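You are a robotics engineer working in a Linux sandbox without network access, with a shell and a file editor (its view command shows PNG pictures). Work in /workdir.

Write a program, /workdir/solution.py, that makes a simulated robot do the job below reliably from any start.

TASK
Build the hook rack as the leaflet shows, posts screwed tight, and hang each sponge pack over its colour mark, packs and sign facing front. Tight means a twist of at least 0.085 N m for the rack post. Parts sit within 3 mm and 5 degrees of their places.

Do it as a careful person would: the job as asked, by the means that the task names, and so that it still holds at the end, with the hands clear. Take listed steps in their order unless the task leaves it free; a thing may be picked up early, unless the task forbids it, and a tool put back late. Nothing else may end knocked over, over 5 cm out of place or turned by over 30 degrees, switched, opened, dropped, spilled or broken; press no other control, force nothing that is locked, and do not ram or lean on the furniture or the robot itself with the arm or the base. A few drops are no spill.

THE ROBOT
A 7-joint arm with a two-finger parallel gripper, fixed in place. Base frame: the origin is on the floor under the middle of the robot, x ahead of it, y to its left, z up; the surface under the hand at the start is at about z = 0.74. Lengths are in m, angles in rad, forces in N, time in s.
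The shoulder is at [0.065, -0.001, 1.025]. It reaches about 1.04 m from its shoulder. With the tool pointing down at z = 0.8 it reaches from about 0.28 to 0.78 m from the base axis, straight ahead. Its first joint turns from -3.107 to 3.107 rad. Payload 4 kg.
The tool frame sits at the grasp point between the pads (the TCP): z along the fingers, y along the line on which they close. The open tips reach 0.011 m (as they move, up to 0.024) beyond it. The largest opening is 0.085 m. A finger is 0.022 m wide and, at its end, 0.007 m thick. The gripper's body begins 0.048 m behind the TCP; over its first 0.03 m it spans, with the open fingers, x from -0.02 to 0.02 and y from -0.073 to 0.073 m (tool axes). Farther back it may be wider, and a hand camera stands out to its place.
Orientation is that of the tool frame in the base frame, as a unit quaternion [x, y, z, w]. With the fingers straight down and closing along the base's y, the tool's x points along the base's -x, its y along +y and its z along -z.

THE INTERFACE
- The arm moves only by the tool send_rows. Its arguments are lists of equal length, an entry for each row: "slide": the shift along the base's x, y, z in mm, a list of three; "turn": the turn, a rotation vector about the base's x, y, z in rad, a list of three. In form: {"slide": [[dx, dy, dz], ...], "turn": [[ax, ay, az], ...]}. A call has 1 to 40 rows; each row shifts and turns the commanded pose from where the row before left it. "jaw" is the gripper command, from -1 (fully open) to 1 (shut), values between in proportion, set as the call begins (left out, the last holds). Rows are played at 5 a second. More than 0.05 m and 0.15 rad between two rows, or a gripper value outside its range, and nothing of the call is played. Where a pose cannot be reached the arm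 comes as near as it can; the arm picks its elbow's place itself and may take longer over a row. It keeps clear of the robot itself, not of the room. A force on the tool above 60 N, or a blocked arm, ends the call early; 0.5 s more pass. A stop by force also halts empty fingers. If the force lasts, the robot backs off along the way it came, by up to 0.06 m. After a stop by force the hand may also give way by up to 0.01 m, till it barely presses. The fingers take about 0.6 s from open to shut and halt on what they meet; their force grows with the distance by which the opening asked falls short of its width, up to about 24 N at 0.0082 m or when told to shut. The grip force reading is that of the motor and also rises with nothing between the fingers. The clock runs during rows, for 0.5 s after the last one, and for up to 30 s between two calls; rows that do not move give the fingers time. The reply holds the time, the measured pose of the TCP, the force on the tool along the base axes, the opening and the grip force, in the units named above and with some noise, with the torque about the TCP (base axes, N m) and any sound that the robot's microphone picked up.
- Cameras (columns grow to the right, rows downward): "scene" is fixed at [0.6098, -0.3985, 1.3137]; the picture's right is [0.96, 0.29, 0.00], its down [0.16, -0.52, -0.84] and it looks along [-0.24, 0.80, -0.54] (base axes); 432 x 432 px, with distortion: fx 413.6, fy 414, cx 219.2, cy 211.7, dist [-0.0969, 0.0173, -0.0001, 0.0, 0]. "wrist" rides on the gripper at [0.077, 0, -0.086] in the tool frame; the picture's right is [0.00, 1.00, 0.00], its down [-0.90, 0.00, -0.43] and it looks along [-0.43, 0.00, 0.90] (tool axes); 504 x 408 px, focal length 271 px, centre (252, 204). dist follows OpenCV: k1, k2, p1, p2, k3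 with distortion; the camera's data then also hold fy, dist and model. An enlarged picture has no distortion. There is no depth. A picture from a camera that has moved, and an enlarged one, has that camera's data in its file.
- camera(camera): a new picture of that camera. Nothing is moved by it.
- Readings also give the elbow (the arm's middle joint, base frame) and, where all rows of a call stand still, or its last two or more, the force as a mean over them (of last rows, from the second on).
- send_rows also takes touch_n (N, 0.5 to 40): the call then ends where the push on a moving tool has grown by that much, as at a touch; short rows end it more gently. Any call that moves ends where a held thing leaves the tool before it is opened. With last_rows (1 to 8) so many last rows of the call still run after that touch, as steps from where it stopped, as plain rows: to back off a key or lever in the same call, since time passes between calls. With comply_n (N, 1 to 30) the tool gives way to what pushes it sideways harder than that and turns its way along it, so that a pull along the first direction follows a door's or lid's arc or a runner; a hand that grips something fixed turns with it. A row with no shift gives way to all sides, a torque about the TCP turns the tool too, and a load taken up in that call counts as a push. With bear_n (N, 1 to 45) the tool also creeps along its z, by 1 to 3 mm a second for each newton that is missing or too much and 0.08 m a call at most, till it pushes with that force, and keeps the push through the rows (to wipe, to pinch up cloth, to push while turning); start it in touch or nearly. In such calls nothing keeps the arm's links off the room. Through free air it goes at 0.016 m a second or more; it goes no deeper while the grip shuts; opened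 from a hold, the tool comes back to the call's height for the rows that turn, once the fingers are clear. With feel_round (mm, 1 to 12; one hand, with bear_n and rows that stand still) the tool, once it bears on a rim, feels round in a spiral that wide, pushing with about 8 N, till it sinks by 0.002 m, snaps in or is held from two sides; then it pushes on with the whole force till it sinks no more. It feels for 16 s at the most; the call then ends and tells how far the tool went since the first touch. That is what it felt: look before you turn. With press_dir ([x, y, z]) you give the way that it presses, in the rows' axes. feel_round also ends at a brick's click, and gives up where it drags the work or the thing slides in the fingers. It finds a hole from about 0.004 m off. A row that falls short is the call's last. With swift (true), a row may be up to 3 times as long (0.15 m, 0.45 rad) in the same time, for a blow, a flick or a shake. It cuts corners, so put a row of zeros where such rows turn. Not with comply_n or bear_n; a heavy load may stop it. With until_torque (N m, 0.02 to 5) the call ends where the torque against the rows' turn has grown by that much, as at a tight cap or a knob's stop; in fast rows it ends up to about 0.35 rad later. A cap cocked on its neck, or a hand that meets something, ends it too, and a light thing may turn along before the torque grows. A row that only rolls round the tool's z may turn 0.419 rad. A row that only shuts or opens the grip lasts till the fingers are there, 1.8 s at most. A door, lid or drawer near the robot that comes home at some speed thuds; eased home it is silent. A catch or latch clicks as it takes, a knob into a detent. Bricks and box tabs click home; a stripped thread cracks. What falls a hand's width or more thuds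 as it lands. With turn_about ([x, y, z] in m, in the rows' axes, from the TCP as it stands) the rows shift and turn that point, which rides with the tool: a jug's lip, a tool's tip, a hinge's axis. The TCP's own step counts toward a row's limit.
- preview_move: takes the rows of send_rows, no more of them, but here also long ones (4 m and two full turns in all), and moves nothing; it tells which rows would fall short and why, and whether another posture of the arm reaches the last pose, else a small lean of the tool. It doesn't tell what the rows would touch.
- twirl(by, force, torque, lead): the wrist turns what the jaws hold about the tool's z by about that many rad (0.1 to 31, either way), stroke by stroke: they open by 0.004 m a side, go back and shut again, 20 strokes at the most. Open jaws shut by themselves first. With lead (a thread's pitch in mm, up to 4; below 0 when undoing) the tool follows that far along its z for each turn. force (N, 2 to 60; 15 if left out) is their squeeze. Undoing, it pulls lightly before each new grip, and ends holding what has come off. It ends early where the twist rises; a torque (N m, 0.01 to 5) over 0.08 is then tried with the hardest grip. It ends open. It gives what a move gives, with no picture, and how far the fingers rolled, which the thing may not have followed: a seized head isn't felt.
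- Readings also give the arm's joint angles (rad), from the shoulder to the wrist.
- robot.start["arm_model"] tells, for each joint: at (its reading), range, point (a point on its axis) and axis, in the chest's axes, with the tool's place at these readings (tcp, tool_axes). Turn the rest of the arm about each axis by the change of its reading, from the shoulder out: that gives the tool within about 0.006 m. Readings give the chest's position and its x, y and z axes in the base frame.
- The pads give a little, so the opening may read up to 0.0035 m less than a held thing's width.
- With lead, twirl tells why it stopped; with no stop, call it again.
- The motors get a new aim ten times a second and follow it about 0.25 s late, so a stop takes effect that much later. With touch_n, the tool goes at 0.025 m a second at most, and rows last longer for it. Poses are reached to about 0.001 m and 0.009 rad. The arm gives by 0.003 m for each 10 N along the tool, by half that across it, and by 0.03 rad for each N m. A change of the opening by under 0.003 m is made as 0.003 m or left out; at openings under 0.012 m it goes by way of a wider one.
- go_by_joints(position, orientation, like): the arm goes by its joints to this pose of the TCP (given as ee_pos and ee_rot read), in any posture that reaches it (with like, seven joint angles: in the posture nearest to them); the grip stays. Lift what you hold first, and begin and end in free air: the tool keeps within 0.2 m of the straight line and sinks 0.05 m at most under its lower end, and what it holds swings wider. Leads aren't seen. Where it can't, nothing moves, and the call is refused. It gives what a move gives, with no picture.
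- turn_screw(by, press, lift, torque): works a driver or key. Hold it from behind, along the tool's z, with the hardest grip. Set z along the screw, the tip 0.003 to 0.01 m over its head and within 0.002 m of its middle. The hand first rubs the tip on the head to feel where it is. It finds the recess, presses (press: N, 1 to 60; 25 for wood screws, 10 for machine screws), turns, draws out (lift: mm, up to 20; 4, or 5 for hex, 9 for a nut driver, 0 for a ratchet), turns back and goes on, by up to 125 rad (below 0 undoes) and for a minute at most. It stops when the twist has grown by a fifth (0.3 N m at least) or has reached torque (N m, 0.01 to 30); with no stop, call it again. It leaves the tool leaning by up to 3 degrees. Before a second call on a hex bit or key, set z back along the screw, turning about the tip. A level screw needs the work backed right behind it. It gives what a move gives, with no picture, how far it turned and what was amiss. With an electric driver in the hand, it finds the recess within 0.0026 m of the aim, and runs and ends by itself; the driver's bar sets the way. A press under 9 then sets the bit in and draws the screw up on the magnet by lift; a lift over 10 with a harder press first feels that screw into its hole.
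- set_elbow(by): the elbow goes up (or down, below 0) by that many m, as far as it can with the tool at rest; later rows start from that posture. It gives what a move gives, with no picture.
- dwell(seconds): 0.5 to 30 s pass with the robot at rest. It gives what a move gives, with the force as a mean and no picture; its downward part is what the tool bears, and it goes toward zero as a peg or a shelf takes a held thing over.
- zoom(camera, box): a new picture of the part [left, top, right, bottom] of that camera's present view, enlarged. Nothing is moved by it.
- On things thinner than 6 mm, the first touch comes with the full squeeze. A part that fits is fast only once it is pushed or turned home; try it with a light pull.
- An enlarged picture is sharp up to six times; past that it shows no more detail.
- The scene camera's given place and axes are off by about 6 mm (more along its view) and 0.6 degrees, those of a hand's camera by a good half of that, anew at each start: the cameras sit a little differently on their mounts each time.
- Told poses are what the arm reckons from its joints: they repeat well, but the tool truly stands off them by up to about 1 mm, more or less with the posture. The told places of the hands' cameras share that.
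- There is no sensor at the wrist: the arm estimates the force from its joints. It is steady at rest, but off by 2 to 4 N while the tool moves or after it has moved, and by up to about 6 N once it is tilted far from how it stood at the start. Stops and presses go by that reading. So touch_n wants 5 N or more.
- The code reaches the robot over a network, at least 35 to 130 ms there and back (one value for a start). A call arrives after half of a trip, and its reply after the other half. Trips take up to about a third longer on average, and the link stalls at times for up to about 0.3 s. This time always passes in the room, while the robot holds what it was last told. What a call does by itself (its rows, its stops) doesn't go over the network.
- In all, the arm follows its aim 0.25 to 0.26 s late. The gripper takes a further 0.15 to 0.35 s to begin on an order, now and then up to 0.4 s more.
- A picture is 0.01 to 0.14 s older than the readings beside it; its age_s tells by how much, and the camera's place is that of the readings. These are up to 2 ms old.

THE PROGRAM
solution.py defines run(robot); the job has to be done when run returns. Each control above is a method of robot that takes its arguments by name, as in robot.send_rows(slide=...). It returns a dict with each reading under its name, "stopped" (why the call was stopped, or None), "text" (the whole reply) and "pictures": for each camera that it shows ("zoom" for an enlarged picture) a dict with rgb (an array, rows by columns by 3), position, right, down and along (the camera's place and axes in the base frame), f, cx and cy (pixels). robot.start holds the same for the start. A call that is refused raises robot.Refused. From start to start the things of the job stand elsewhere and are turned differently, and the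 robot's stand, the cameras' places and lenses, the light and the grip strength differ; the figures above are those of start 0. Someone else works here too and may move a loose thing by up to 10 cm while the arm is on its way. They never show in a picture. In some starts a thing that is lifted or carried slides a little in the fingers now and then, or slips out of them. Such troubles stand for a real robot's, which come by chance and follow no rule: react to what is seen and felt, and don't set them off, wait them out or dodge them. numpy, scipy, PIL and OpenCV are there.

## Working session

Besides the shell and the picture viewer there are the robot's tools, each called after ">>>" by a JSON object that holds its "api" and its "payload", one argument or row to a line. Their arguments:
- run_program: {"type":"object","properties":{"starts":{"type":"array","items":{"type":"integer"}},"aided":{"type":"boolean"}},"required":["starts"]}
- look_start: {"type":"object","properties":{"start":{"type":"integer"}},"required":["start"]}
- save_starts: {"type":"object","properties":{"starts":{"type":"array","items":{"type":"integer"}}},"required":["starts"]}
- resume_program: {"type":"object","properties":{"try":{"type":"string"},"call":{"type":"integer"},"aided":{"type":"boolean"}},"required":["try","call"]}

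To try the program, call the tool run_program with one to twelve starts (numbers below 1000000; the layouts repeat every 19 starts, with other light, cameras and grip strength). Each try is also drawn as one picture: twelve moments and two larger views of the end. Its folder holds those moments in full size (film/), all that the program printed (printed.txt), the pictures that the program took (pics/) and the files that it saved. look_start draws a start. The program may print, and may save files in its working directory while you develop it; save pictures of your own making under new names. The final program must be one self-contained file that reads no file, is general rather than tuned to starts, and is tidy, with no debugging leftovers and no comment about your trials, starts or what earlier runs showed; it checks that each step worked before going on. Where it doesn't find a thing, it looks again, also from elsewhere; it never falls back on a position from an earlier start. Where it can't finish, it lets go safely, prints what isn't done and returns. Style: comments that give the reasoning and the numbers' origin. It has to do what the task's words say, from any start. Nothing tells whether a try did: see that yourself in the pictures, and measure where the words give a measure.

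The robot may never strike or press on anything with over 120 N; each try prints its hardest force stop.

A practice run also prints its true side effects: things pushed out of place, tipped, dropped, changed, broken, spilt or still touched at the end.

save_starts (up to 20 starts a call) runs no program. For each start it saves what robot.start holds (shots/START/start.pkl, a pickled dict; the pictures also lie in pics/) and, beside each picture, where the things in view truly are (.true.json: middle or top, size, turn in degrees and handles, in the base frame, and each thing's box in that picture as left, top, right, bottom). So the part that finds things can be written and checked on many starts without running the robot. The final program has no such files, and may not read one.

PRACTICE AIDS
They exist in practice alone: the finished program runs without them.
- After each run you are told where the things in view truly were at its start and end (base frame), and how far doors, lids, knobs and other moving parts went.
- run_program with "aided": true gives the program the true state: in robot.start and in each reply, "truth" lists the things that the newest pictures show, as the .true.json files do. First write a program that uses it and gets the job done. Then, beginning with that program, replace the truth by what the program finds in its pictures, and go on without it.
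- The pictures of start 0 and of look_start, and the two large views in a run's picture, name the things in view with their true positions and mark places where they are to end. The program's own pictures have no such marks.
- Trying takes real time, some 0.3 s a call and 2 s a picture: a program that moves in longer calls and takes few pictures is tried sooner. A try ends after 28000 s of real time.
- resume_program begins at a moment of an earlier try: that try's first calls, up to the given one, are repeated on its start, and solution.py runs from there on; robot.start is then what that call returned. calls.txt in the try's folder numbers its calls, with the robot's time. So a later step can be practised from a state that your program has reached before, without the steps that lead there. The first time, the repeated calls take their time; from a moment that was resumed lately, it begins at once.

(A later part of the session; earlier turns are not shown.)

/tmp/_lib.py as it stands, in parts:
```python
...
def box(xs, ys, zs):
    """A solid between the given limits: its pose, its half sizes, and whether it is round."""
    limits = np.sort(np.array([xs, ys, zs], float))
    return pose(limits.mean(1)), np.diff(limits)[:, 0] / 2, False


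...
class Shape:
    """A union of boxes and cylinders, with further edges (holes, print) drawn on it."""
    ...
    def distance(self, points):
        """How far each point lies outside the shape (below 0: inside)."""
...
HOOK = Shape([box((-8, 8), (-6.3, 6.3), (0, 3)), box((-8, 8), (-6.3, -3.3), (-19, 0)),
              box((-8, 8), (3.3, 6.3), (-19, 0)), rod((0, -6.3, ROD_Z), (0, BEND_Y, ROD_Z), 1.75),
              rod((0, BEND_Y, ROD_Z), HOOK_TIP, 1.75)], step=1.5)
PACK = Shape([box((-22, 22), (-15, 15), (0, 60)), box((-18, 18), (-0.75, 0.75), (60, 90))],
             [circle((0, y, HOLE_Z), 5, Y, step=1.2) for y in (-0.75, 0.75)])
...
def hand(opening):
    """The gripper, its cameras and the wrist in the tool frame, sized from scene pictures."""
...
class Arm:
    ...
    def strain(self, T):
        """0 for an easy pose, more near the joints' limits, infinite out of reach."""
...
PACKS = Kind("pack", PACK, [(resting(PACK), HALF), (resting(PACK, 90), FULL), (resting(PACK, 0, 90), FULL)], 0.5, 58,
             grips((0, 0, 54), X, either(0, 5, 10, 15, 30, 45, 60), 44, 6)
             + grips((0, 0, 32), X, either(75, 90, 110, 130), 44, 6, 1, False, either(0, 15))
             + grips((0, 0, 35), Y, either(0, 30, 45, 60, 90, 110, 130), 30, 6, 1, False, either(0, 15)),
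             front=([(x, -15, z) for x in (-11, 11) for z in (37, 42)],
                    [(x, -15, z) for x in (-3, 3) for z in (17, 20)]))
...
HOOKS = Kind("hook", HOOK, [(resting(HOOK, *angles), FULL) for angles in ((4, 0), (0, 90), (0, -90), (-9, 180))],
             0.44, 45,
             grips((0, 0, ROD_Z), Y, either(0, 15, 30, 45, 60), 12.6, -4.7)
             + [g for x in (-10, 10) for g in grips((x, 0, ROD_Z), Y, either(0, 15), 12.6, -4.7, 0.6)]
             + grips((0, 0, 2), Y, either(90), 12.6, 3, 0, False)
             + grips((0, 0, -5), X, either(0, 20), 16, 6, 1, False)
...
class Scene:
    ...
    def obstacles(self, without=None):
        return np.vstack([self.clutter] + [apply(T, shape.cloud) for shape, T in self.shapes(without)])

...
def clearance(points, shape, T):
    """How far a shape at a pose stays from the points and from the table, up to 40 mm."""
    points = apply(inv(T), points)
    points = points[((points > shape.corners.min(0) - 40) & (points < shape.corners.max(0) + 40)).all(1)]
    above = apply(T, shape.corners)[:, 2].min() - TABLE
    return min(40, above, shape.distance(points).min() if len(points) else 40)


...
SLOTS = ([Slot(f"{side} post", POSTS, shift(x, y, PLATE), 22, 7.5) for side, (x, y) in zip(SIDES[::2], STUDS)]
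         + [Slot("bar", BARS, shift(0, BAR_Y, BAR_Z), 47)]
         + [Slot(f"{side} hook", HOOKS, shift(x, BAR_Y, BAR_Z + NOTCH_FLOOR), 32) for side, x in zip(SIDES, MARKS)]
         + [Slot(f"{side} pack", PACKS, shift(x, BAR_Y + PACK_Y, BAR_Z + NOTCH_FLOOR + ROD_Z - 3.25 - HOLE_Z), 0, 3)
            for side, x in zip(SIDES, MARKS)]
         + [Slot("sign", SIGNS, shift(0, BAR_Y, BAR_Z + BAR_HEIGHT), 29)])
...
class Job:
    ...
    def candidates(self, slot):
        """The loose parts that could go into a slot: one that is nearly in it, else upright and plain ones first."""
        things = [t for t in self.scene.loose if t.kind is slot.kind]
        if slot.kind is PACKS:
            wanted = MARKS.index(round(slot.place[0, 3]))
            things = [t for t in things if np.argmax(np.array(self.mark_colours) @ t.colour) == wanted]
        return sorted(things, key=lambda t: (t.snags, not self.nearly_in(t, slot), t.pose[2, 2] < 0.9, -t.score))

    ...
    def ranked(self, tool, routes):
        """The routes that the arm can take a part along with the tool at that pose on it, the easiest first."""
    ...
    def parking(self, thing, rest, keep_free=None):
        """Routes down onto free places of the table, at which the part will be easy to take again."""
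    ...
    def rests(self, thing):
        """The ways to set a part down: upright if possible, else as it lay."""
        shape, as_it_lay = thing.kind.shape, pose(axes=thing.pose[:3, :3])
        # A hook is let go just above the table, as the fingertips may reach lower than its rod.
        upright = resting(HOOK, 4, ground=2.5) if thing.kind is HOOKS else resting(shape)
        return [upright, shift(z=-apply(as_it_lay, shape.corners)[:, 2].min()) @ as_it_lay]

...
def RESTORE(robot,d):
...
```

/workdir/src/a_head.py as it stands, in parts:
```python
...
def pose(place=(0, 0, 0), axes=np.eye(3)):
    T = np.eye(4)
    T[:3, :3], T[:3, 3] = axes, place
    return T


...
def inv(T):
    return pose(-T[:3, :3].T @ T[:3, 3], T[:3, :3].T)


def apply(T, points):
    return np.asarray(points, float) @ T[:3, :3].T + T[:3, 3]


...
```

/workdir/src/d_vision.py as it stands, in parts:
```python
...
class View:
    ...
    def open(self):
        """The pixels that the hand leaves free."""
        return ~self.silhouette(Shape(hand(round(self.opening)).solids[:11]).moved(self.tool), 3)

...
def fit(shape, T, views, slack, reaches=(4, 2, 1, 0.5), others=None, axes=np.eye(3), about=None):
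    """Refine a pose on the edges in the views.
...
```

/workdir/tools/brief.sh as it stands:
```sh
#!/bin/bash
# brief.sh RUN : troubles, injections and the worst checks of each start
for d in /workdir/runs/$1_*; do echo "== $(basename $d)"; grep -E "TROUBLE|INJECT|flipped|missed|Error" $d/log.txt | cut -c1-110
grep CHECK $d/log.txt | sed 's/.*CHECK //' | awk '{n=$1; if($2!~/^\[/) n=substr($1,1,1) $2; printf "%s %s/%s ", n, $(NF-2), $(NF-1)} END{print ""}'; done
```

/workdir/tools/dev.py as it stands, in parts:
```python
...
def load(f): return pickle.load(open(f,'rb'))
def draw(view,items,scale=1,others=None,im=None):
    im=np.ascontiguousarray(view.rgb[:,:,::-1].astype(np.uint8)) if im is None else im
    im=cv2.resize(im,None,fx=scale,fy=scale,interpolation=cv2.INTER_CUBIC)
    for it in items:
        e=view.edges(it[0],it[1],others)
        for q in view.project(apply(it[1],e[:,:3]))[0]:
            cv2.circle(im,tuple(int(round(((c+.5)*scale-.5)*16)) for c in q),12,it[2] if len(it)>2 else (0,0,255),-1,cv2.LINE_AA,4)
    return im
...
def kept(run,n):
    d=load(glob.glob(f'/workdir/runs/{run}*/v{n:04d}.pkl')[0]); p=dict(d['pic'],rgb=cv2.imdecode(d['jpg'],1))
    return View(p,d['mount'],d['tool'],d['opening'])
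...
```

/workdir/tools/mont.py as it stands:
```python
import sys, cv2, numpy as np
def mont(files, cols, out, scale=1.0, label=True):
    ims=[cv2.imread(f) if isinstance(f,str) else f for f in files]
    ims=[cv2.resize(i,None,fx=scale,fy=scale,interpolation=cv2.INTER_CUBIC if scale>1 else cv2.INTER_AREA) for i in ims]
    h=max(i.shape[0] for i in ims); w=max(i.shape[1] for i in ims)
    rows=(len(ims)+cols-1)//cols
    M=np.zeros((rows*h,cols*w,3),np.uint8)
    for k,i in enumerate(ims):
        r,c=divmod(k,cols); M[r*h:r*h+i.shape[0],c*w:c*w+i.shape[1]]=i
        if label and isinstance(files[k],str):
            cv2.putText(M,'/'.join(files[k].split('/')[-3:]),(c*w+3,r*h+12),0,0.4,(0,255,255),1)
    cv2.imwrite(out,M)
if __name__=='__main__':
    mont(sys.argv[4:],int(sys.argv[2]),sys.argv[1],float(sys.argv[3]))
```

>>> {"api": "run_program", "payload": {
  "starts": [1,5,16,17,0],
  "aided": true
}}

```text
start 1: the program did not end by itself; ended at 60 s after 55 calls; force stops 0; side effects: none; picture: runs/016_start1/film.png
truly, at the start (base frame, m): hook rack base middle [0.542, 0.308, 0.751], turned 126.0 degrees; notched bar middle [0.367, 0.169, 0.749], turned -37.0 degrees; saddle hook middle [0.567, 0.018, 0.771], turned -22.0 degrees; saddle hook middle [0.608, 0.001, 0.771], turned -22.0 degrees; saddle hook middle [0.65, -0.016, 0.771], turned -22.0 degrees; pink sponge pack middle [0.309, 0.378, 0.785], turned -41.0 degrees; orange sponge pack middle [0.326, 0.466, 0.785], turned -81.0 degrees; purple sponge pack middle [0.236, 0.346, 0.785], turned -4.0 degrees; hook rack sign middle [0.431, 0.227, 0.766], turned -50.0 degrees; rack post middle [0.72, 0.2, 0.818], turned 125.0 degrees; rack post middle [0.773, 0.133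, 0.75], turned 39.0 degrees; address label middle [0.285, 0.582, 0.815], turned -45.0 degrees
truly, at the end (base frame, m): hook rack base middle [0.542, 0.308, 0.751], turned 126.0 degrees; notched bar middle [0.367, 0.169, 0.749], turned -37.0 degrees; saddle hook middle [0.567, 0.018, 0.771], turned -22.0 degrees; saddle hook middle [0.608, 0.001, 0.771], turned -22.0 degrees; saddle hook middle [0.65, -0.016, 0.771], turned -22.0 degrees; pink sponge pack middle [0.309, 0.378, 0.785], turned -41.0 degrees; orange sponge pack middle [0.326, 0.466, 0.785], turned -81.0 degrees; purple sponge pack middle [0.236, 0.346, 0.785], turned -4.0 degrees; hook rack sign middle [0.431, 0.227, 0.766], turned -50.0 degrees; rack post middle [0.72, 0.2, 0.818], turned 125.0 degrees; rack post middle [0.773, 0.133, 0.75], turned 39.0 degrees; address label middle [0.285, 0.582, 0.815], turned -45.0 degrees; face powder box middle [0.11, 0.449, 0.752], turned -45.0 degrees; mascara box middle [0.177, 0.53, 0.751], turned -45.0 degrees; label feeder middle [0.33, 0.626, 0.777], turned -45.0 degrees; brown carton right bottom flap middle [0.023, 0.567, 0.744], turned to -0.0 degrees (shut 90.0, open 0.0)
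truly, parts that move: brown carton right top flap turns from 90 (shut) to 0 (open) degrees: -0 at the start, -0 to -0 on the way, -0 at the end; brown carton back bottom flap turns from 90 (shut) to 0 (open) degrees: 0 at the start, 0 to 0 on the way, 0 at the end; brown carton right wall turns from 90 (shut) to 0 (open) degrees: 2 at the start, 2 to 2 on the way, 2 at the end; brown carton right bottom flap turns from 90 (shut) to 0 (open) degrees: -0 at the start, -0 to -0 on the way, -0 at the end

start 5: the program ran to its end; ended at 1248 s after 582 calls; force stops 0; side effects: hr sign is still touched; picture: runs/016_start5/film.png
truly, at the start (base frame, m): hook rack base middle [0.465, 0.463, 0.751], turned -55.0 degrees; notched bar middle [0.494, 0.606, 0.749], turned -48.0 degrees; saddle hook middle [0.538, 0.224, 0.771], turned -19.0 degrees; saddle hook middle [0.581, 0.21, 0.771], turned -19.0 degrees; saddle hook middle [0.623, 0.196, 0.771], turned -19.0 degrees; pink sponge pack middle [0.25, 0.587, 0.785], turned -64.0 degrees; orange sponge pack middle [0.342, 0.674, 0.785], turned 152.0 degrees; purple sponge pack middle [0.176, 0.486, 0.785], turned -164.0 degrees; hook rack sign middle [0.388, 0.355, 0.766], turned -40.0 degrees; rack post middle [0.688, 0.347, 0.818], turned 100.0 degrees; rack post middle [0.69, 0.267, 0.818], turned 155.0 degrees; hook holder middle [0.588, 0.231, 0.76], turned -19.0 degrees; lip balm middle [0.714, 0.085, 0.773], turned -45.0 degrees; face cream jar middle [0.765, 0.136, 0.762], turned -45.0 degrees; roll-on perfume middle [0.813, 0.184, 0.78], turned -45.0 degrees; serum bottle middle [0.857, 0.228, 0.784], turned -45.0 degrees
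truly, at the end (base frame, m): hook rack base middle [0.465, 0.463, 0.751], turned -55.0 degrees; notched bar middle [0.494, 0.483, 0.882], turned -55.0 degrees; saddle hook middle [0.43, 0.524, 0.875], turned -55.0 degrees; saddle hook middle [0.47, 0.466, 0.875], turned -55.0 degrees; saddle hook middle [0.51, 0.409, 0.875], turned -55.0 degrees; pink sponge pack middle [0.424, 0.52, 0.836], turned -61.0 degrees; orange sponge pack middle [0.465, 0.463, 0.836], turned -56.0 degrees; purple sponge pack middle [0.506, 0.406, 0.836], turned -52.0 degrees; hook rack sign middle [0.323, 0.454, 0.781], turned 119.0 degrees; rack post middle [0.423, 0.586, 0.831], turned -173.0 degrees; rack post middle [0.564, 0.38, 0.831], turned 172.0 degrees; face powder box middle [0.074, 0.626, 0.752], turned -45.0 degrees; address label middle [0.25, 0.759, 0.815], turned -45.0 degrees; mascara box middle [0.141, 0.707, 0.751], turned -45.0 degrees; label feeder middle [0.294, 0.803, 0.777], turned -45.0 degrees; hook holder middle [0.587, 0.23, 0.76], turned -19.0 degrees
truly, parts that move: brown carton back wall turns from 90 (shut) to 0 (open) degrees: 178 at the start, 178 to 178 on the way, 178 at the end; brown carton right wall turns from 90 (shut) to 0 (open) degrees: 2 at the start, 2 to 2 on the way, 2 at the end; brown carton back bottom flap turns from 90 (shut) to 0 (open) degrees: 0 at the start, 0 to 0 on the way, 0 at the end; brown carton right bottom flap turns from 90 (shut) to 0 (open) degrees: -0 at the start, -0 to -0 on the way, -0 at the end; brown carton right top flap turns from 90 (shut) to 0 (open) degrees: -0 at the start, -0 to -0 on the way, -0 at the end
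Setback: no clear way for the hand
Setback: the middle pack isn't in its place
Setback: the sign won't go on
Setback: the arm fell short of a pose
Setback: the sign won't go on
Setback: the arm fell short of a pose
('NOT DONE', 'sign')

start 16: the program ran to its end; ended at 1366 s after 653 calls; force stops 0; side effects: none; picture: runs/016_start16/film.png
truly, at the start (base frame, m): hook rack base middle [0.507, 0.474, 0.751], turned 159.0 degrees; notched bar middle [0.404, 0.304, 0.749], turned 131.0 degrees; saddle hook middle [0.554, 0.207, 0.771], turned -46.0 degrees; saddle hook middle [0.585, 0.174, 0.771], turned -46.0 degrees; saddle hook middle [0.616, 0.142, 0.771], turned -46.0 degrees; pink sponge pack middle [0.329, 0.574, 0.785], turned 18.0 degrees; orange sponge pack middle [0.352, 0.653, 0.785], turned -20.0 degrees; purple sponge pack middle [0.19, 0.494, 0.785], turned -41.0 degrees; hook rack sign middle [0.403, 0.378, 0.766], turned -44.0 degrees; rack post middle [0.629, 0.284, 0.818], turned 158.0 degrees; rack post middle [0.713, 0.303, 0.75], turned 98.0 degrees; hook holder middle [0.6, 0.189, 0.76], turned -46.0 degrees
truly, at the end (base frame, m): hook rack base middle [0.508, 0.474, 0.751], turned 158.0 degrees; notched bar middle [0.495, 0.442, 0.882], turned -22.0 degrees; saddle hook middle [0.441, 0.494, 0.875], turned 158.0 degrees; saddle hook middle [0.571, 0.442, 0.875], turned 158.0 degrees; saddle hook middle [0.506, 0.468, 0.875], turned 158.0 degrees; pink sponge pack middle [0.574, 0.449, 0.836], turned 158.0 degrees; orange sponge pack middle [0.508, 0.473, 0.836], turned 159.0 degrees; purple sponge pack middle [0.444, 0.501, 0.836], turned 158.0 degrees; hook rack sign middle [0.495, 0.443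, 0.917], turned 158.0 degrees; rack post middle [0.611, 0.396, 0.831], turned 179.0 degrees; rack post middle [0.379, 0.488, 0.831], turned 163.0 degrees; hook holder middle [0.601, 0.189, 0.76], turned -46.0 degrees; hook rack leaflet middle [0.698, 0.623, 0.873], turned -46.0 degrees; lip balm middle [0.714, 0.085, 0.773], turned -45.0 degrees; face cream jar middle [0.765, 0.136, 0.762], turned -45.0 degrees; wrapped soap middle [0.661, 0.032, 0.765], turned -45.0 degrees
truly, parts that move: brown carton right top flap turns from 90 (shut) to 0 (open) degrees: -0 at the start, -0 to -0 on the way, -0 at the end; brown carton right bottom flap turns from 90 (shut) to 0 (open) degrees: -0 at the start, -0 to -0 on the way, -0 at the end; brown carton back bottom flap turns from 90 (shut) to 0 (open) degrees: 0 at the start, 0 to 0 on the way, 0 at the end; brown carton right wall turns from 90 (shut) to 0 (open) degrees: 2 at the start, 2 to 2 on the way, 2 at the end
Setback: the right pack isn't in its place
Setback: the right pack isn't in its place
Setback: the right pack isn't in its place
Setback: the right pack isn't in its place
Setback: the right pack isn't in its place
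Setback: the right pack isn't in its place
('NOT DONE', 'right pack')

start 17: the program ran to its end; ended at 1413 s after 711 calls; force stops 0; side effects: none; picture: runs/016_start17/film.png
truly, at the start (base frame, m): hook rack base middle [0.494, 0.395, 0.751], turned -35.0 degrees; notched bar middle [0.331, 0.287, 0.749], turned -44.0 degrees; saddle hook middle [0.492, 0.178, 0.746], turned -135.0 degrees; saddle hook middle [0.558, 0.117, 0.771], turned -54.0 degrees; saddle hook middle [0.584, 0.08, 0.771], turned -54.0 degrees; pink sponge pack middle [0.297, 0.489, 0.785], turned -37.0 degrees; orange sponge pack middle [0.333, 0.54, 0.785], turned -65.0 degrees; purple sponge pack middle [0.184, 0.398, 0.785], turned -48.0 degrees; hook rack sign middle [0.405, 0.3, 0.766], turned -45.0 degrees; rack post middle [0.699, 0.293, 0.818], turned 105.0 degrees; rack post middle [0.677, 0.225, 0.75], turned 171.0 degrees; label feeder middle [0.294, 0.733, 0.777], turned -45.0 degrees; hook rack leaflet middle [0.696, 0.571, 0.873], turned -29.0 degrees; hook holder middle [0.575, 0.13, 0.76], turned -54.0 degrees
truly, at the end (base frame, m): hook rack base middle [0.494, 0.396, 0.751], turned -35.0 degrees; notched bar middle [0.515, 0.425, 0.881], turned 145.0 degrees; saddle hook middle [0.249, 0.436, 0.746], turned 170.0 degrees; saddle hook middle [0.498, 0.401, 0.877], turned -35.0 degrees; saddle hook middle [0.441, 0.442, 0.877], turned -35.0 degrees; pink sponge pack middle [0.297, 0.489, 0.785], turned -37.0 degrees; orange sponge pack middle [0.333, 0.54, 0.785], turned -65.0 degrees; purple sponge pack middle [0.184, 0.398, 0.785], turned -48.0 degrees; hook rack sign middle [0.405, 0.3, 0.766], turned -45.0 degrees; rack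 post middle [0.412, 0.497, 0.831], turned -21.0 degrees; rack post middle [0.616, 0.352, 0.831], turned 144.0 degrees; face powder box middle [0.074, 0.555, 0.752], turned -45.0 degrees; mascara box middle [0.141, 0.636, 0.751], turned -45.0 degrees; address label middle [0.25, 0.688, 0.815], turned -45.0 degrees; label feeder middle [0.294, 0.733, 0.777], turned -45.0 degrees; brown carton right bottom flap middle [-0.012, 0.674, 0.744], turned to -0.0 degrees (shut 90.0, open 0.0)
truly, parts that move: brown carton back top flap turns from 90 (shut) to 0 (open) degrees: 0 at the start, 0 to 0 on the way, 0 at the end; brown carton back wall turns from 90 (shut) to 0 (open) degrees: 178 at the start, 178 to 178 on the way, 178 at the end; brown carton back bottom flap turns from 90 (shut) to 0 (open) degrees: 0 at the start, 0 to 0 on the way, 0 at the end; brown carton right top flap turns from 90 (shut) to 0 (open) degrees: -0 at the start, -0 to -0 on the way, -0 at the end; brown carton right wall turns from 90 (shut) to 0 (open) degrees: 2 at the start, 2 to 2 on the way, 2 at the end; brown carton right bottom flap turns from 90 (shut) to 0 (open) degrees: -0 at the start, -0 to -0 on the way, -0 at the end
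Setback: the hook isn't where it was
Setback: no grip takes the hook to its place
Setback: no grip takes the hook to its place
Setback: no grip takes the hook to its place
Setback: no grip takes the hook to its place
Setback: no grip takes the hook to its place
('NOT DONE', 'right hook')

start 0: the program did not end by itself; ended at 62 s after 57 calls; force stops 0; side effects: none; picture: runs/016_start0/film.png
truly, at the start (base frame, m): hook rack base middle [0.454, 0.356, 0.751], turned -54.0 degrees; notched bar middle [0.325, 0.207, 0.749], turned -48.0 degrees; saddle hook middle [0.518, 0.135, 0.771], turned -49.0 degrees; saddle hook middle [0.547, 0.101, 0.771], turned -49.0 degrees; saddle hook middle [0.576, 0.067, 0.771], turned -49.0 degrees; pink sponge pack middle [0.285, 0.487, 0.785], turned -48.0 degrees; orange sponge pack middle [0.426, 0.595, 0.785], turned -80.0 degrees; purple sponge pack middle [0.184, 0.34, 0.785], turned -29.0 degrees; hook rack sign middle [0.375, 0.274, 0.766], turned -41.0 degrees; rack post middle [0.63, 0.217, 0.75], turned -93.0 degrees; rack post middle [0.666, 0.153, 0.818], turned 148.0 degrees; face powder box middle [0.039, 0.52, 0.752], turned -45.0 degrees; address label middle [0.214, 0.653, 0.815], turned -45.0 degrees; mascara box middle [0.106, 0.601, 0.751], turned -45.0 degrees; label feeder middle [0.259, 0.697, 0.777], turned -45.0 degrees; brown carton right bottom flap middle [-0.048, 0.638, 0.744], turned to -0.0 degrees (shut 90.0, open 0.0)
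truly, at the end (base frame, m): hook rack base middle [0.454, 0.356, 0.751], turned -54.0 degrees; notched bar middle [0.325, 0.207, 0.749], turned -48.0 degrees; saddle hook middle [0.518, 0.135, 0.771], turned -49.0 degrees; saddle hook middle [0.547, 0.101, 0.771], turned -49.0 degrees; saddle hook middle [0.576, 0.067, 0.771], turned -49.0 degrees; pink sponge pack middle [0.285, 0.487, 0.785], turned -48.0 degrees; orange sponge pack middle [0.426, 0.595, 0.785], turned -80.0 degrees; purple sponge pack middle [0.184, 0.34, 0.785], turned -29.0 degrees; hook rack sign middle [0.375, 0.274, 0.766], turned -41.0 degrees; rack post middle [0.63, 0.217, 0.75], turned -93.0 degrees; rack post middle [0.666, 0.153, 0.818], turned 148.0 degrees; face powder box middle [0.039, 0.52, 0.752], turned -45.0 degrees; mascara box middle [0.106, 0.601, 0.751], turned -45.0 degrees; address label middle [0.214, 0.653, 0.815], turned -45.0 degrees; brown carton right bottom flap middle [-0.048, 0.638, 0.744], turned to -0.0 degrees (shut 90.0, open 0.0); brown carton back bottom flap middle [-0.072, 0.657, 0.751], turned to 0.0 degrees (shut 90.0, open 0.0)
truly, parts that move: brown carton right bottom flap turns from 90 (shut) to 0 (open) degrees: -0 at the start, -0 to -0 on the way, -0 at the end; brown carton right top flap turns from 90 (shut) to 0 (open) degrees: -0 at the start, -0 to -0 on the way, -0 at the end; brown carton back bottom flap turns from 90 (shut) to 0 (open) degrees: 0 at the start, 0 to 0 on the way, 0 at the end
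```

```bash
cd /workdir; for s in 0 1; do echo "-- $s"; cat runs/016_start$s/printed.txt | tail -5; tail -3 runs/016_start$s/log.txt | cut -c1-200; tail -3 runs/016_start$s/calls.txt; done; bash tools/brief.sh 016; free -m; ps aux --sort=-rss | head -5 | cut -c1-160; df -h /workdir /tmp | tail -2; du -sh runs
```

```text
-- 0
[19] elbow 1.8 [1.199, 0.562, 1.019, 1.543, -0.489, 1.309, -0.775] [0.904, 0.445, 0.501, 1.531, -0.223, 1.222, -1.03] [0.  0.1 0.1]
[25] mount [-3.75 -4.11  2.7 ] [3.64 5.2  1.74] [454.5 356.6 738.8] yaw -53.8 z[ 0. -0.  1.] 0.8096171167590925
[53] elbow 0.9 [0.785, 0.183, -1.011, 1.864, 0.529, 1.054, -1.276] [0.785, 0.183, -1.011, 1.864, 0.529, 1.054, -1.276] [0.  0.1 0.1]
55 61.5 s zoom
56 61.5 s zoom
57 61.6 s zoom
-- 1
[24] mount [-4.77 -1.1  -1.64] [ 0.19 -3.57  1.89] [541.4 308.  739.8] yaw 126.1 z[-0.  0.  1.] 0.8475994067680103
53 59.5 s zoom
54 59.5 s zoom
55 59.6 s zoom
== 016_start0

== 016_start1

== 016_start16
[513] TROUBLE the right pack isn't in its place
[541] TROUBLE the right pack isn't in its place
[569] TROUBLE the right pack isn't in its place
[597] TROUBLE the right pack isn't in its place
[625] TROUBLE the right pack isn't in its place
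[653] TROUBLE the right pack isn't in its place
lpost 0.8/0.6 rpost 0.9/0.59 bar 0.8/0.7 lhook 1.5/0.72 mhook 1.5/0.72 rhook 1.8/0.73 lpack 2.4/0.77 mpack 0.8/0.78 rpack 2.2/0.7 sign 1.6/0.81 sign 1.8/0.84 rpack 3.2/0.57 rpack 3.2/0.6 rpack 3.2/0.63 rpack 3.3/0.62 rpack 3.1/0.62 rpack 3.5/0.62 
== 016_start17
[285] TROUBLE the hook isn't where it was
[370] TROUBLE no grip takes the hook to its place
[455] TROUBLE no grip takes the hook to its place
[540] TROUBLE no grip takes the hook to its place
[626] TROUBLE no grip takes the hook to its place
[711] TROUBLE no grip takes the hook to its place
lpost 1.1/0.65 rpost 1.3/0.62 bar 0.6/0.7 lhook 1.7/0.73 mhook 1.6/0.72 
== 016_start5
[314] TROUBLE no clear way for the hand
[355] TROUBLE the middle pack isn't in its place
[493] TROUBLE the sign won't go on
[495] missed [ 0.47  0.06 -4.67] [0.01 0.   0.01] [0.735, 0.901, -0.632, 1.475, 0.565, 0.916, 0.583]
[495] TROUBLE the arm fell short of a pose
[580] TROUBLE the sign won't go on
[582] missed [-1.11  0.25 -4.97] [ 0.   -0.01 -0.  ] [0.771, 0.883, -0.574, 1.48, 0.524, 0.901, 0.593]
[582] TROUBLE the arm fell short of a pose
lpost 0.5/0.6 rpost 0.7/0.64 bar 1.8/0.68 lhook 1.2/0.73 mhook 1.1/0.71 rhook 2.0/0.72 lpack 2.2/0.75 mpack 4.6/0.76 mpack 1.8/0.77 rpack 0.6/0.69 
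               total        used        free      shared  buff/cache   available
Mem:            3984         259        3814          13          69        3725
Swap:              0           0           0
USER       PID %CPU %MEM    VSZ   RSS TTY      STAT START   TIME COMMAND
root         1  0.2  0.3  64840 12932 ?        S<Ll Jan02   1:47 /process_api --firecracker-init --addr 0.0.0.0:2024 --max-ws-buffer-size 32768 --block-local-co
agent     4117  0.0  0.1   7112  4236 ?        R    00:17   0:00 ps aux --sort=-rss
agent     4119  0.0  0.0   7696  3320 ?        S    00:17   0:00 cut -c1-160
/dev/vda        252G  4.6G   77G   6% /
/dev/vda        252G  4.6G   77G   6% /
3.3G	runs
```

```bash
cd /workdir && sed -i "s#glob.glob(f'/workdir/runs/{run}\*/v{n:04d}.pkl')\[0\]#f'/workdir/runs/{run}/v{n:04d}.pkl'#" tools/dev.py; echo "-- 16"; awk '/SNAP 6 0/{f=1} /TROUBLE/{if(f)exit} f' runs/016_start16/log.txt | grep -E "hold|CHECK|short|plan|rack" | cut -c1-125 | head -42; echo "-- 17";  awk '/SNAP 5 0/{f=1} f' runs/016_start17/log.txt | grep -v elbow | cut -c1-135 | head -32
```

```text
-- 16
[288] plan pack True 1.41 (44, 60, array([ 0.  , -0.17, -0.98]), array([680.83,   0.11,   1.38,  -2.47]), array([650.16,  -0.
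[297] hold [-0.33  0.29  0.62] [0.03 0.53 0.06] 0.8
[300] hold [-0.62  0.03  1.14] [0.08 0.51 0.04] 0.78
[301] rack [ 0.8   0.96 -0.07] -0.13 0.68
[303] hold [-0.26  0.02  1.11] [0.14 0.41 0.02] 0.73
[303] short 0.74 0.65 [-1.   0.1  2.2]
[312] rack [-0.64 -0.85  0.04] 0.1 0.67
[312] CHECK left pack [ 0.18 -1.81 -0.66] [ 0.63 -0.06  0.03] 2.4 0.77 815.9
[331] plan pack True inf None
[331] plan pack False 0.34 (44, 60, array([ 0.  ,  0.17, -0.98]), array([664.99,  -0.02,   1.02,   0.09]), array([550.92,   0
[340] hold [-0.82  0.11  1.48] [0.1  0.53 0.07] 0.71
[342] hold [-0.88  0.09  1.62] [-0.04  0.37  0.09] 0.73
[352] plan pack True 1.5 (44, 60, array([ 0.  , -0.17, -0.98]), array([662.33,  -0.01,   1.36,  -0.03]), array([619.1 ,  -0.0
[361] hold [-0.79 -0.01  0.74] [-0.04  0.88  0.07] 0.78
[364] hold [-0.8   0.23  0.61] [-0.15  0.65  0.13] 0.69
[365] rack [-0.08 -0.11 -0.  ] 0.08 0.67
[367] hold [-0.89  0.19  0.84] [-0.01  0.86  0.06] 0.77
[367] short 0.21 0.49 [-1.3  1.   1.5]
[376] rack [-0.06  0.24  0.03] -0.08 0.61
[376] CHECK middle pack [-0.27 -0.51 -0.66] [-0.09  0.04  0.51] 0.8 0.78 933.0
[382] plan pack True 1.47 (44, 60, array([ 0.,  0., -1.]), array([519.24,   0.  ,   0.81,   2.67]), array([648.2 ,   0.  ,   
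[392] hold [-0.76  0.19  1.73] [0.14 0.68 0.1 ] 0.73
[395] hold [-1.19  0.06  1.88] [0.25 0.98 0.17] 0.74
[396] rack [-0.26  0.8  -0.07] 0.14 0.81
[398] hold [-0.84  0.1   2.35] [0.32 0.97 0.19] 0.71
[398] short 0.15 0.38 [-1.   2.2  2.8]
[407] rack [ 0.15 -0.76  0.09] -0.16 0.66
[407] CHECK right pack [-0.04 -1.73  0.04] [ 0.65 -0.11  0.43] 2.2 0.7 994.6
[426] plan sign True 0.51 (4, 20, array([ 0.,  0., -1.]), array([517.74,   0.  ,   0.76,   1.46]), array([675.81,   0.  ,   1
[435] hold [ 0.07 -0.11  1.89] [-0.06 -1.62 -0.07] 0.77
[439] hold [-0.39  0.02 -0.41] [-0.05  0.49 -0.07] 0.69
[440] rack [ 0.46  0.14 -0.12] 0.02 0.68
[442] hold [-0.54 -0.1  -1.1 ] [-0.28 -0.38 -0.08] 0.75
[442] short 3.49 3.24 [-1.7  0.3  4.4]
[444] hold [-0.56 -0.07 -1.62] [-0.35 -0.46 -0.02] 0.78
[446] hold [-0.15  0.05 -1.29] [-0.23 -0.06  0.02] 0.75
[447] rack [ 0.1   0.61 -0.03] -0.04 0.55
[449] hold [-0.31  0.08 -1.68] [-0.21 -0.57 -0.08] 0.76
[449] short 4.38 3.93 [-1.2  0.7  6.1]
[451] hold [-0.06  0.01 -1.64] [-0.41 -1.22 -0.07] 0.76
[453] hold [-0.04  0.18 -2.23] [-0.09 -0.89  0.01] 0.76
[454] rack [0.15 0.06 0.03] 0.05 0.58
-- 17
[253] SNAP 5 0 time 684.3
[259] close hook [506.1 203.6 748.5] yaw -131.2 z[-0.71  0.71  0.01] 0.61 [ 0.61 -0.86 -0.65]
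[259] plan hook True inf None
[259] plan hook False inf None
[259] plan hook False 2.17 (12.6, 28.6, array([-0.87,  0.  , -0.5 ]), array([422.26,   1.12,   0.57,   0.56]), array([559.76,   0.15,  
[262] hover 15 [505.6 204.4 748.4] yaw -130.8 z[-0.71  0.7   0.01] 0.62
[264] hover 0 [505.9 204.6 748.4] yaw -130.7 z[-0.71  0.7   0.01] 0.54
[266] closed 12.9 21.9 [-0.1 -3.3 -1.6]
[268] hold [-0.31  0.03 -0.13] [ 0.18 -1.31 -0.12] 0.69
[270] hold [-0.68 -0.02  0.5 ] [ 0.31 -0.35 -0.12] 0.71
[280] close hook [397.  235.4 748.9] yaw 130.4 z[ 0.72  0.69 -0.01] 0.57 [-0.74 -0.34  0.09]
[280] plan hook True inf None
[280] plan hook False inf None
[280] plan hook False 2.12 (12.6, 28.6, array([-0.87,  0.  , -0.5 ]), array([564.59,   0.13,   1.3 ,  -0.04]), array([561.63,  -0.01,  
[283] hover 15 [397.5 235.9 748.9] yaw 130.4 z[ 0.72  0.69 -0.01] 0.5
[285] hover 0 [397.5 235.9 748.9] yaw 130.4 z[ 0.72  0.69 -0.01] 0.0
[285] TROUBLE the hook isn't where it was
[286] SNAP 5 1 time 747.9
[293] close hook [397.2 235.4 748.6] yaw 124.1 z[ 0.73  0.68 -0.02] 0.59 [ 0.46  0.49 -0.3 ]
[293] plan hook True inf None
[293] plan hook False inf None
[293] plan hook False 2.3 (12.6, 28.6, array([-1.,  0., -0.]), array([418.75,   0.22,   0.53,  -0.14]), array([417.11,   0.23,   0.51, 
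[296] hover 15 [397.5 235.8 748.5] yaw 124.2 z[ 0.73  0.68 -0.02] 0.69
[298] hover 0 [397.6 235.9 748.5] yaw 124.1 z[ 0.73  0.68 -0.02] 0.65
[300] closed 13.299999999999999 21.7 [-1.  -2.2 -1.1]
[302] hold [-0.53 -0.02  0.71] [ 0.26 -0.24 -0.42] 0.59
[304] hold [-0.59 -0.21  0.59] [ 0.27  0.65 -0.5 ] 0.64
[314] close hook [288.6 346.8 748.2] yaw 164.7 z[0.28 0.96 0.  ] 0.6 [ 0.12  0.01 -0.72]
[314] plan hook True inf None
[314] plan hook False inf None
[314] plan hook False 2.42 (12.6, 28.6, array([-1.,  0., -0.]), array([409.91,   0.27,   0.47,  -0.03]), array([485.93,   0.2 ,   0.65,
[317] hover 15 [288.7 346.8 748.2] yaw 164.1 z[0.28 0.96 0.  ] 0.66
```

```bash
cd /workdir && awk '/SNAP 6 0/{f=1} f' runs/016_start5/log.txt | grep -vE "elbow|hover|close " | cut -c1-118 | head -78
```

```text
[270] SNAP 6 0 time 680.5
[276] plan pack True 0.23 (44, 60, array([ 0.,  0., -1.]), array([623.45,   0.  ,   1.07,  -0.8 ]), array([652.31,   0
[283] closed 43.2 9.1 [-0.7 -0.5  2.1]
[285] hold [-1.7   0.22  1.72] [-0.02  0.84 -0.15] 0.78
[287] hold [-2.11  0.38  1.87] [-0.2   1.26 -0.2 ] 0.75
[288] rack [ 0.36  0.09 -0.03] -0.16 0.7
[290] hold [-1.95  0.39  1.81] [-0.08  0.96 -0.2 ] 0.68
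[290] short 1.0 0.98 [-0.2 -1.3  0.5]
[299] rack [-0.19  0.07 -0.04] -0.02 0.6
[299] CHECK left pack [ 0.83  0.78 -2.11] [ 0.76 -0.16 -2.14] 2.2 0.75 726.8
[299] SNAP 7 0 time 726.8
[305] plan pack True 2.09 (44, 60, array([ 0.  , -0.17, -0.98]), array([678.83,   0.02,   1.07,  -0.1 ]), array([684.5
[312] closed 43.2 8.8 [-0.2 -0.6  1.4]
[314] hold [-1.46  0.33  1.18] [-0.12  0.38 -0.06] 0.73
[314] TROUBLE no clear way for the hand
[317] stopped [626.8 314.6 809.5] [-1.   0.   1.2] 43.2 stopped in row 20: the force on the tool changed by as much as
[319] SNAP 7 1 time 770.1
[326] plan pack True 1.47 (44, 60, array([ 0.,  0., -1.]), array([658.01,   0.  ,   1.18,   0.02]), array([632.16,   0
[333] closed 43.2 8.7 [-1.2 -0.2  2.4]
[335] hold [-1.56  0.09  2.62] [ 0.11  0.74 -0.09] 0.77
[338] hold [-1.49  0.18  2.43] [ 0.2   0.84 -0.13] 0.75
[339] rack [-0.22  0.17 -0.1 ] 0.11 0.7
[340] stopped [441.3 447.6 872.7] [-0.8  0.1  1. ] 43.2 stopped in row 21: the force on the tool changed by as much as
[341] hold [-0.99 -0.17  2.46] [ 0.16 -2.39 -0.14] 0.78
[341] short 23.05 27.08 [-0.8  0.1  1. ]
[343] hold [-0.95 -0.04  2.29] [ 0.15 -2.54 -0.1 ] 0.73
[344] rack [0.05 0.03 0.08] 0.08 0.75
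[346] hold [-0.1  -0.03  2.81] [ 0.02 -6.27 -0.19] 0.69
[346] short 2.55 2.23 [ 0.7 -1.7  1.8]
[355] rack [ 0.18 -0.86 -0.16] -0.02 0.6
[355] CHECK middle pack [ 0.53 -3.72 -0.94] [ 1.04 -0.21 -1.11] 4.6 0.76 841.9
[355] TROUBLE the middle pack isn't in its place
[356] SNAP 7 2 time 846.6
[362] plan pack True 0.11 (44, 60, array([ 0.,  0., -1.]), array([622.92,   0.01,   1.14,  -0.28]), array([631.43,   0
[369] closed 43.2 8.7 [-1.3 -0.4  1.3]
[371] hold [-1.7   0.17  1.64] [-0.52  0.88  0.05] 0.67
[372] rack [ 0.19 -0.17  0.37] -0.07 0.59
[374] hold [-1.77  0.15  2.17] [-0.57  1.02  0.01] 0.69
[374] short 0.91 0.94 [-1.4  0.1 -0.3]
[383] rack [-0.34  0.83 -0.25] 0.07 0.67
[383] CHECK middle pack [ 0.97 -1.22 -1.12] [-0.03 -0.41  0.34] 1.8 0.77 878.8
[383] SNAP 8 2 time 878.8
[389] plan pack True 1.04 (44, 60, array([ 0.  , -0.09, -1.  ]), array([483.56,  -0.07,   0.66,  -2.54]), array([646.0
[396] closed 43.7 9.6 [-1.1 -0.7  1.2]
[398] hold [-2.02 -0.08  1.74] [0.12 0.8  0.08] 0.76
[400] hold [-2.3   0.37  1.86] [0.01 0.64 0.16] 0.73
[401] rack [-0.35  0.1  -0.08] -0.2 0.67
[403] hold [-2.33  0.23  2.01] [0.07 0.91 0.19] 0.74
[403] short 0.53 0.54 [-1.1  0.   0.7]
[412] rack [ 0.28 -0.34  0.16] 0.16 0.68
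[412] CHECK right pack [-0.12 -0.03  0.56] [0.17 0.22 1.09] 0.6 0.69 932.8
[412] SNAP 9 2 time 932.8
[420] plan sign True 0.64 (4, 20, array([ 0.,  0., -1.]), array([490.92,   0.  ,   0.7 ,  -1.45]), array([676.93,   0.
[427] closed 3.9 33.0 [-1.8  0.1  1.6]
[429] hold [ 0.18  0.14 -0.17] [-0.17 -0.41  0.07] 0.73
[431] hold [-0.14 -0.01 -1.36] [-0.02  0.46 -0.07] 0.77
[432] rack [-0.02 -0.02 -0.41] 0.01 0.71
[434] hold [-0.17  0.05 -1.79] [-0.06  0.09 -0.11] 0.76
[434] short 3.39 3.27 [-1.2  0.   5.1]
[436] hold [-0.12  0.07 -1.78] [-0.12  0.27 -0.18] 0.79
[436] pushed 2.91 [-0.7 -0.8  9. ]
[438] hold [ 0.04 -0.01 -1.98] [-0.02  0.19 -0.16] 0.77
[439] rack [-0.03 -0.07 -0.24] 0.03 0.65
[440] stopped [516.6 448.8 936.9] [0.2 0.3 2.1] 3.9 stopped in row 20: the force on the tool changed by as much as was
[441] hold [-0.14 -0.02 -2.32] [-0.08 -0.24 -0.07] 0.79
[441] short 3.86 3.51 [0.2 0.3 2.1]
[443] hold [-0.12 -0.02 -2.45] [-0.16 -0.4  -0.07] 0.76
[443] pushed 4.11 [-1.5 -0.9  5.9]
[445] hold [-0.02 -0.13 -2.88] [-0.16 -0.39 -0.09] 0.77
[446] rack [ 0.06  0.35 -0.09] 0.07 0.6
[447] stopped [516.2 448.7 937.2] [0.3 0.5 2.9] 3.9 stopped in row 18: the force on the tool changed by as much as was
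[448] hold [ 0.07  0.12 -3.24] [-0.03 -0.69  0.  ] 0.77
[448] short 5.39 4.83 [0.3 0.5 2.9]
[450] hold [ 0.04  0.02 -3.01] [-0.11 -0.91 -0.11] 0.8
[450] pushed 4.98 [-0.1  0.   9.7]
[452] hold [-0.21  0.25 -2.88] [-0.05 -0.47  0.06] 0.78
[453] rack [-0.15 -0.19  0.02] 0.07 0.57
[455] hold [-0.23  0.14 -2.71] [-0.08 -0.78  0.06] 0.77
```

```bash
cd /workdir && cat > /tmp/t9.py <<'P'
exec(open('/workdir/tools/dev.py').read())
job=RESTORE(None,load('/workdir/runs/016_start17/snap5_1.pkl')); sc=job.scene
th=job.candidates(SLOTS[5])[0]; pts=sc.obstacles(th)
R=job.parking(th,job.rests(th)[0]); print(len(R))
route=job.route(SLOTS[5])
for g in HOOKS.grips:
    if g.gap-g.width>10 and (th.pose@g.take)[2,2]<-.4:
        T=th.pose@g.take
        print(g.tool[:3,2].round(2),g.tool[:3,0].round(1),g.fits,round(float(job.arm.strain(T)),1),'start',round(float(clearance(pts,hand(round(g.width)),T)),1),round(float(clearance(pts,hand(round(g.gap)),T)),1),
          'park',round(float(clearance(pts,hand(round(g.width)),R[0][-1]@g.tool)),1) if R else None,len(job.ranked(g.tool,R)),'fit',round(float(clearance(pts,hand(round(g.width)),route[-1]@g.tool)),1),round(float(job.arm.strain(route[-1]@g.tool)),1))
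print([ (g.tool[:3,2].round(2).tolist(),round(float(hand(round(g.gap)).distance(apply(inv(g.take), HOOK.cloud)).min()),1)) for g in HOOKS.holds[:36:4]])
# pack size in hand
for run,n in (('016_start5',287),('016_start16',395),('015_start3',295)):
    v=kept(run,n); g=[g for g in PACKS.grips if g.tool[2,2]<-.999 and g.width==44][0]
    out=[]
    for w in (22,21.6,21.3):
      for d in (15,14.6):
        S=Shape([box((-w,w),(-d,d),(0,60)),PACK.solids[1]],PACK.drawn)
        T,s=fit(S,v.tool@inv(g.tool),[v],(3,.3,3,.5,4,.5),(3,1.5,.7,.4),None,v.tool[:3,:3]); D=inv(v.tool)@T@g.tool
        out.append(f"{w},{d}: {D[:3,3].round(1)} {s:.2f}")
    print(*out,sep=' | ')
T,s=fit(PACK,v.tool@inv(g.tool),[v],(3,.3,3,.5,4,.5),(3,1.5,.7,.4),None,v.tool[:3,:3])
mont([draw(v,[(PACK,v.tool@inv(g.tool))],1.6),draw(v,[(PACK,T,(0,255,0))],1.6)],2,'/workdir/view/a.png',1)
P
python3 /tmp/t9.py
```

```text
74
[-0.5   0.   -0.87] [-0.9  0.   0.5] True inf start -44.3 -44.3 park -12.3 44 fit 3.5 1.7
[-0.5   0.   -0.87] [ 0.9  0.  -0.5] True inf start -44.3 -44.3 park -18.0 44 fit 3.5 1.7
[-0.71  0.   -0.71] [-0.7  0.   0.7] True 0.2 start -6.1 -4.6 park -21.5 28 fit 3.3 inf
[-0.71  0.   -0.71] [ 0.7  0.  -0.7] True 1.5 start -6.1 -4.6 park -21.5 28 fit 3.3 inf
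[-0.87  0.   -0.5 ] [-0.5  0.   0.9] True 0.0 start 3.6 3.6 park -37.6 19 fit -0.9 inf
[-0.87  0.   -0.5 ] [ 0.5  0.  -0.9] True 1.2 start 6.1 5.8 park -37.6 19 fit -0.9 inf
[-1.  0. -0.] [-0.  0.  1.] False 0.0 start 4.4 4.2 park -38.7 0 fit -1.0 inf
[-1.  0. -0.] [ 0.  0. -1.] False 1.1 start 4.4 4.2 park -75.1 0 fit -1.0 inf
[([0.87, 0.0, -0.5], 3.7), ([0.71, 0.0, -0.71], 3.6), ([0.5, 0.0, -0.87], 3.7), ([0.26, 0.0, -0.97], 3.9), ([0.0, 0.0, -1.0], 4.1), ([-0.26, 0.0, -0.97], 3.9), ([-0.5, 0.0, -0.87], 3.7), ([-0.71, 0.0, -0.71], 3.6), ([-0.87, 0.0, -0.5], 3.7)]
22,15: [-2.  -0.   1.9] 0.73 | 22,14.6: [-1.5 -0.   1.6] 0.72 | 21.6,15: [-1.4 -0.   1.2] 0.75 | 21.6,14.6: [-1.  -0.1  1. ] 0.74 | 21.3,15: [-0.6 -0.1  0.5] 0.71 | 21.3,14.6: [-0.5 -0.   0.4] 0.71
22,15: [-1.4  0.1  2. ] 0.74 | 22,14.6: [-1.1  0.1  1.8] 0.73 | 21.6,15: [-0.6  0.1  1. ] 0.73 | 21.6,14.6: [-0.2  0.1  0.8] 0.72 | 21.3,15: [ 0.5  0.  -0.8] 0.65 | 21.3,14.6: [ 1.2  0.2 -1.2] 0.66
22,15: [-2.4  0.   2. ] 0.74 | 22,14.6: [-2.   0.   1.7] 0.72 | 21.6,15: [-1.6  0.1  1.1] 0.73 | 21.6,14.6: [-0.8 -0.1  0.3] 0.71 | 21.3,15: [ 0.  -0.1 -0.7] 0.66 | 21.3,14.6: [-0.2 -0.2 -0.4] 0.65
```

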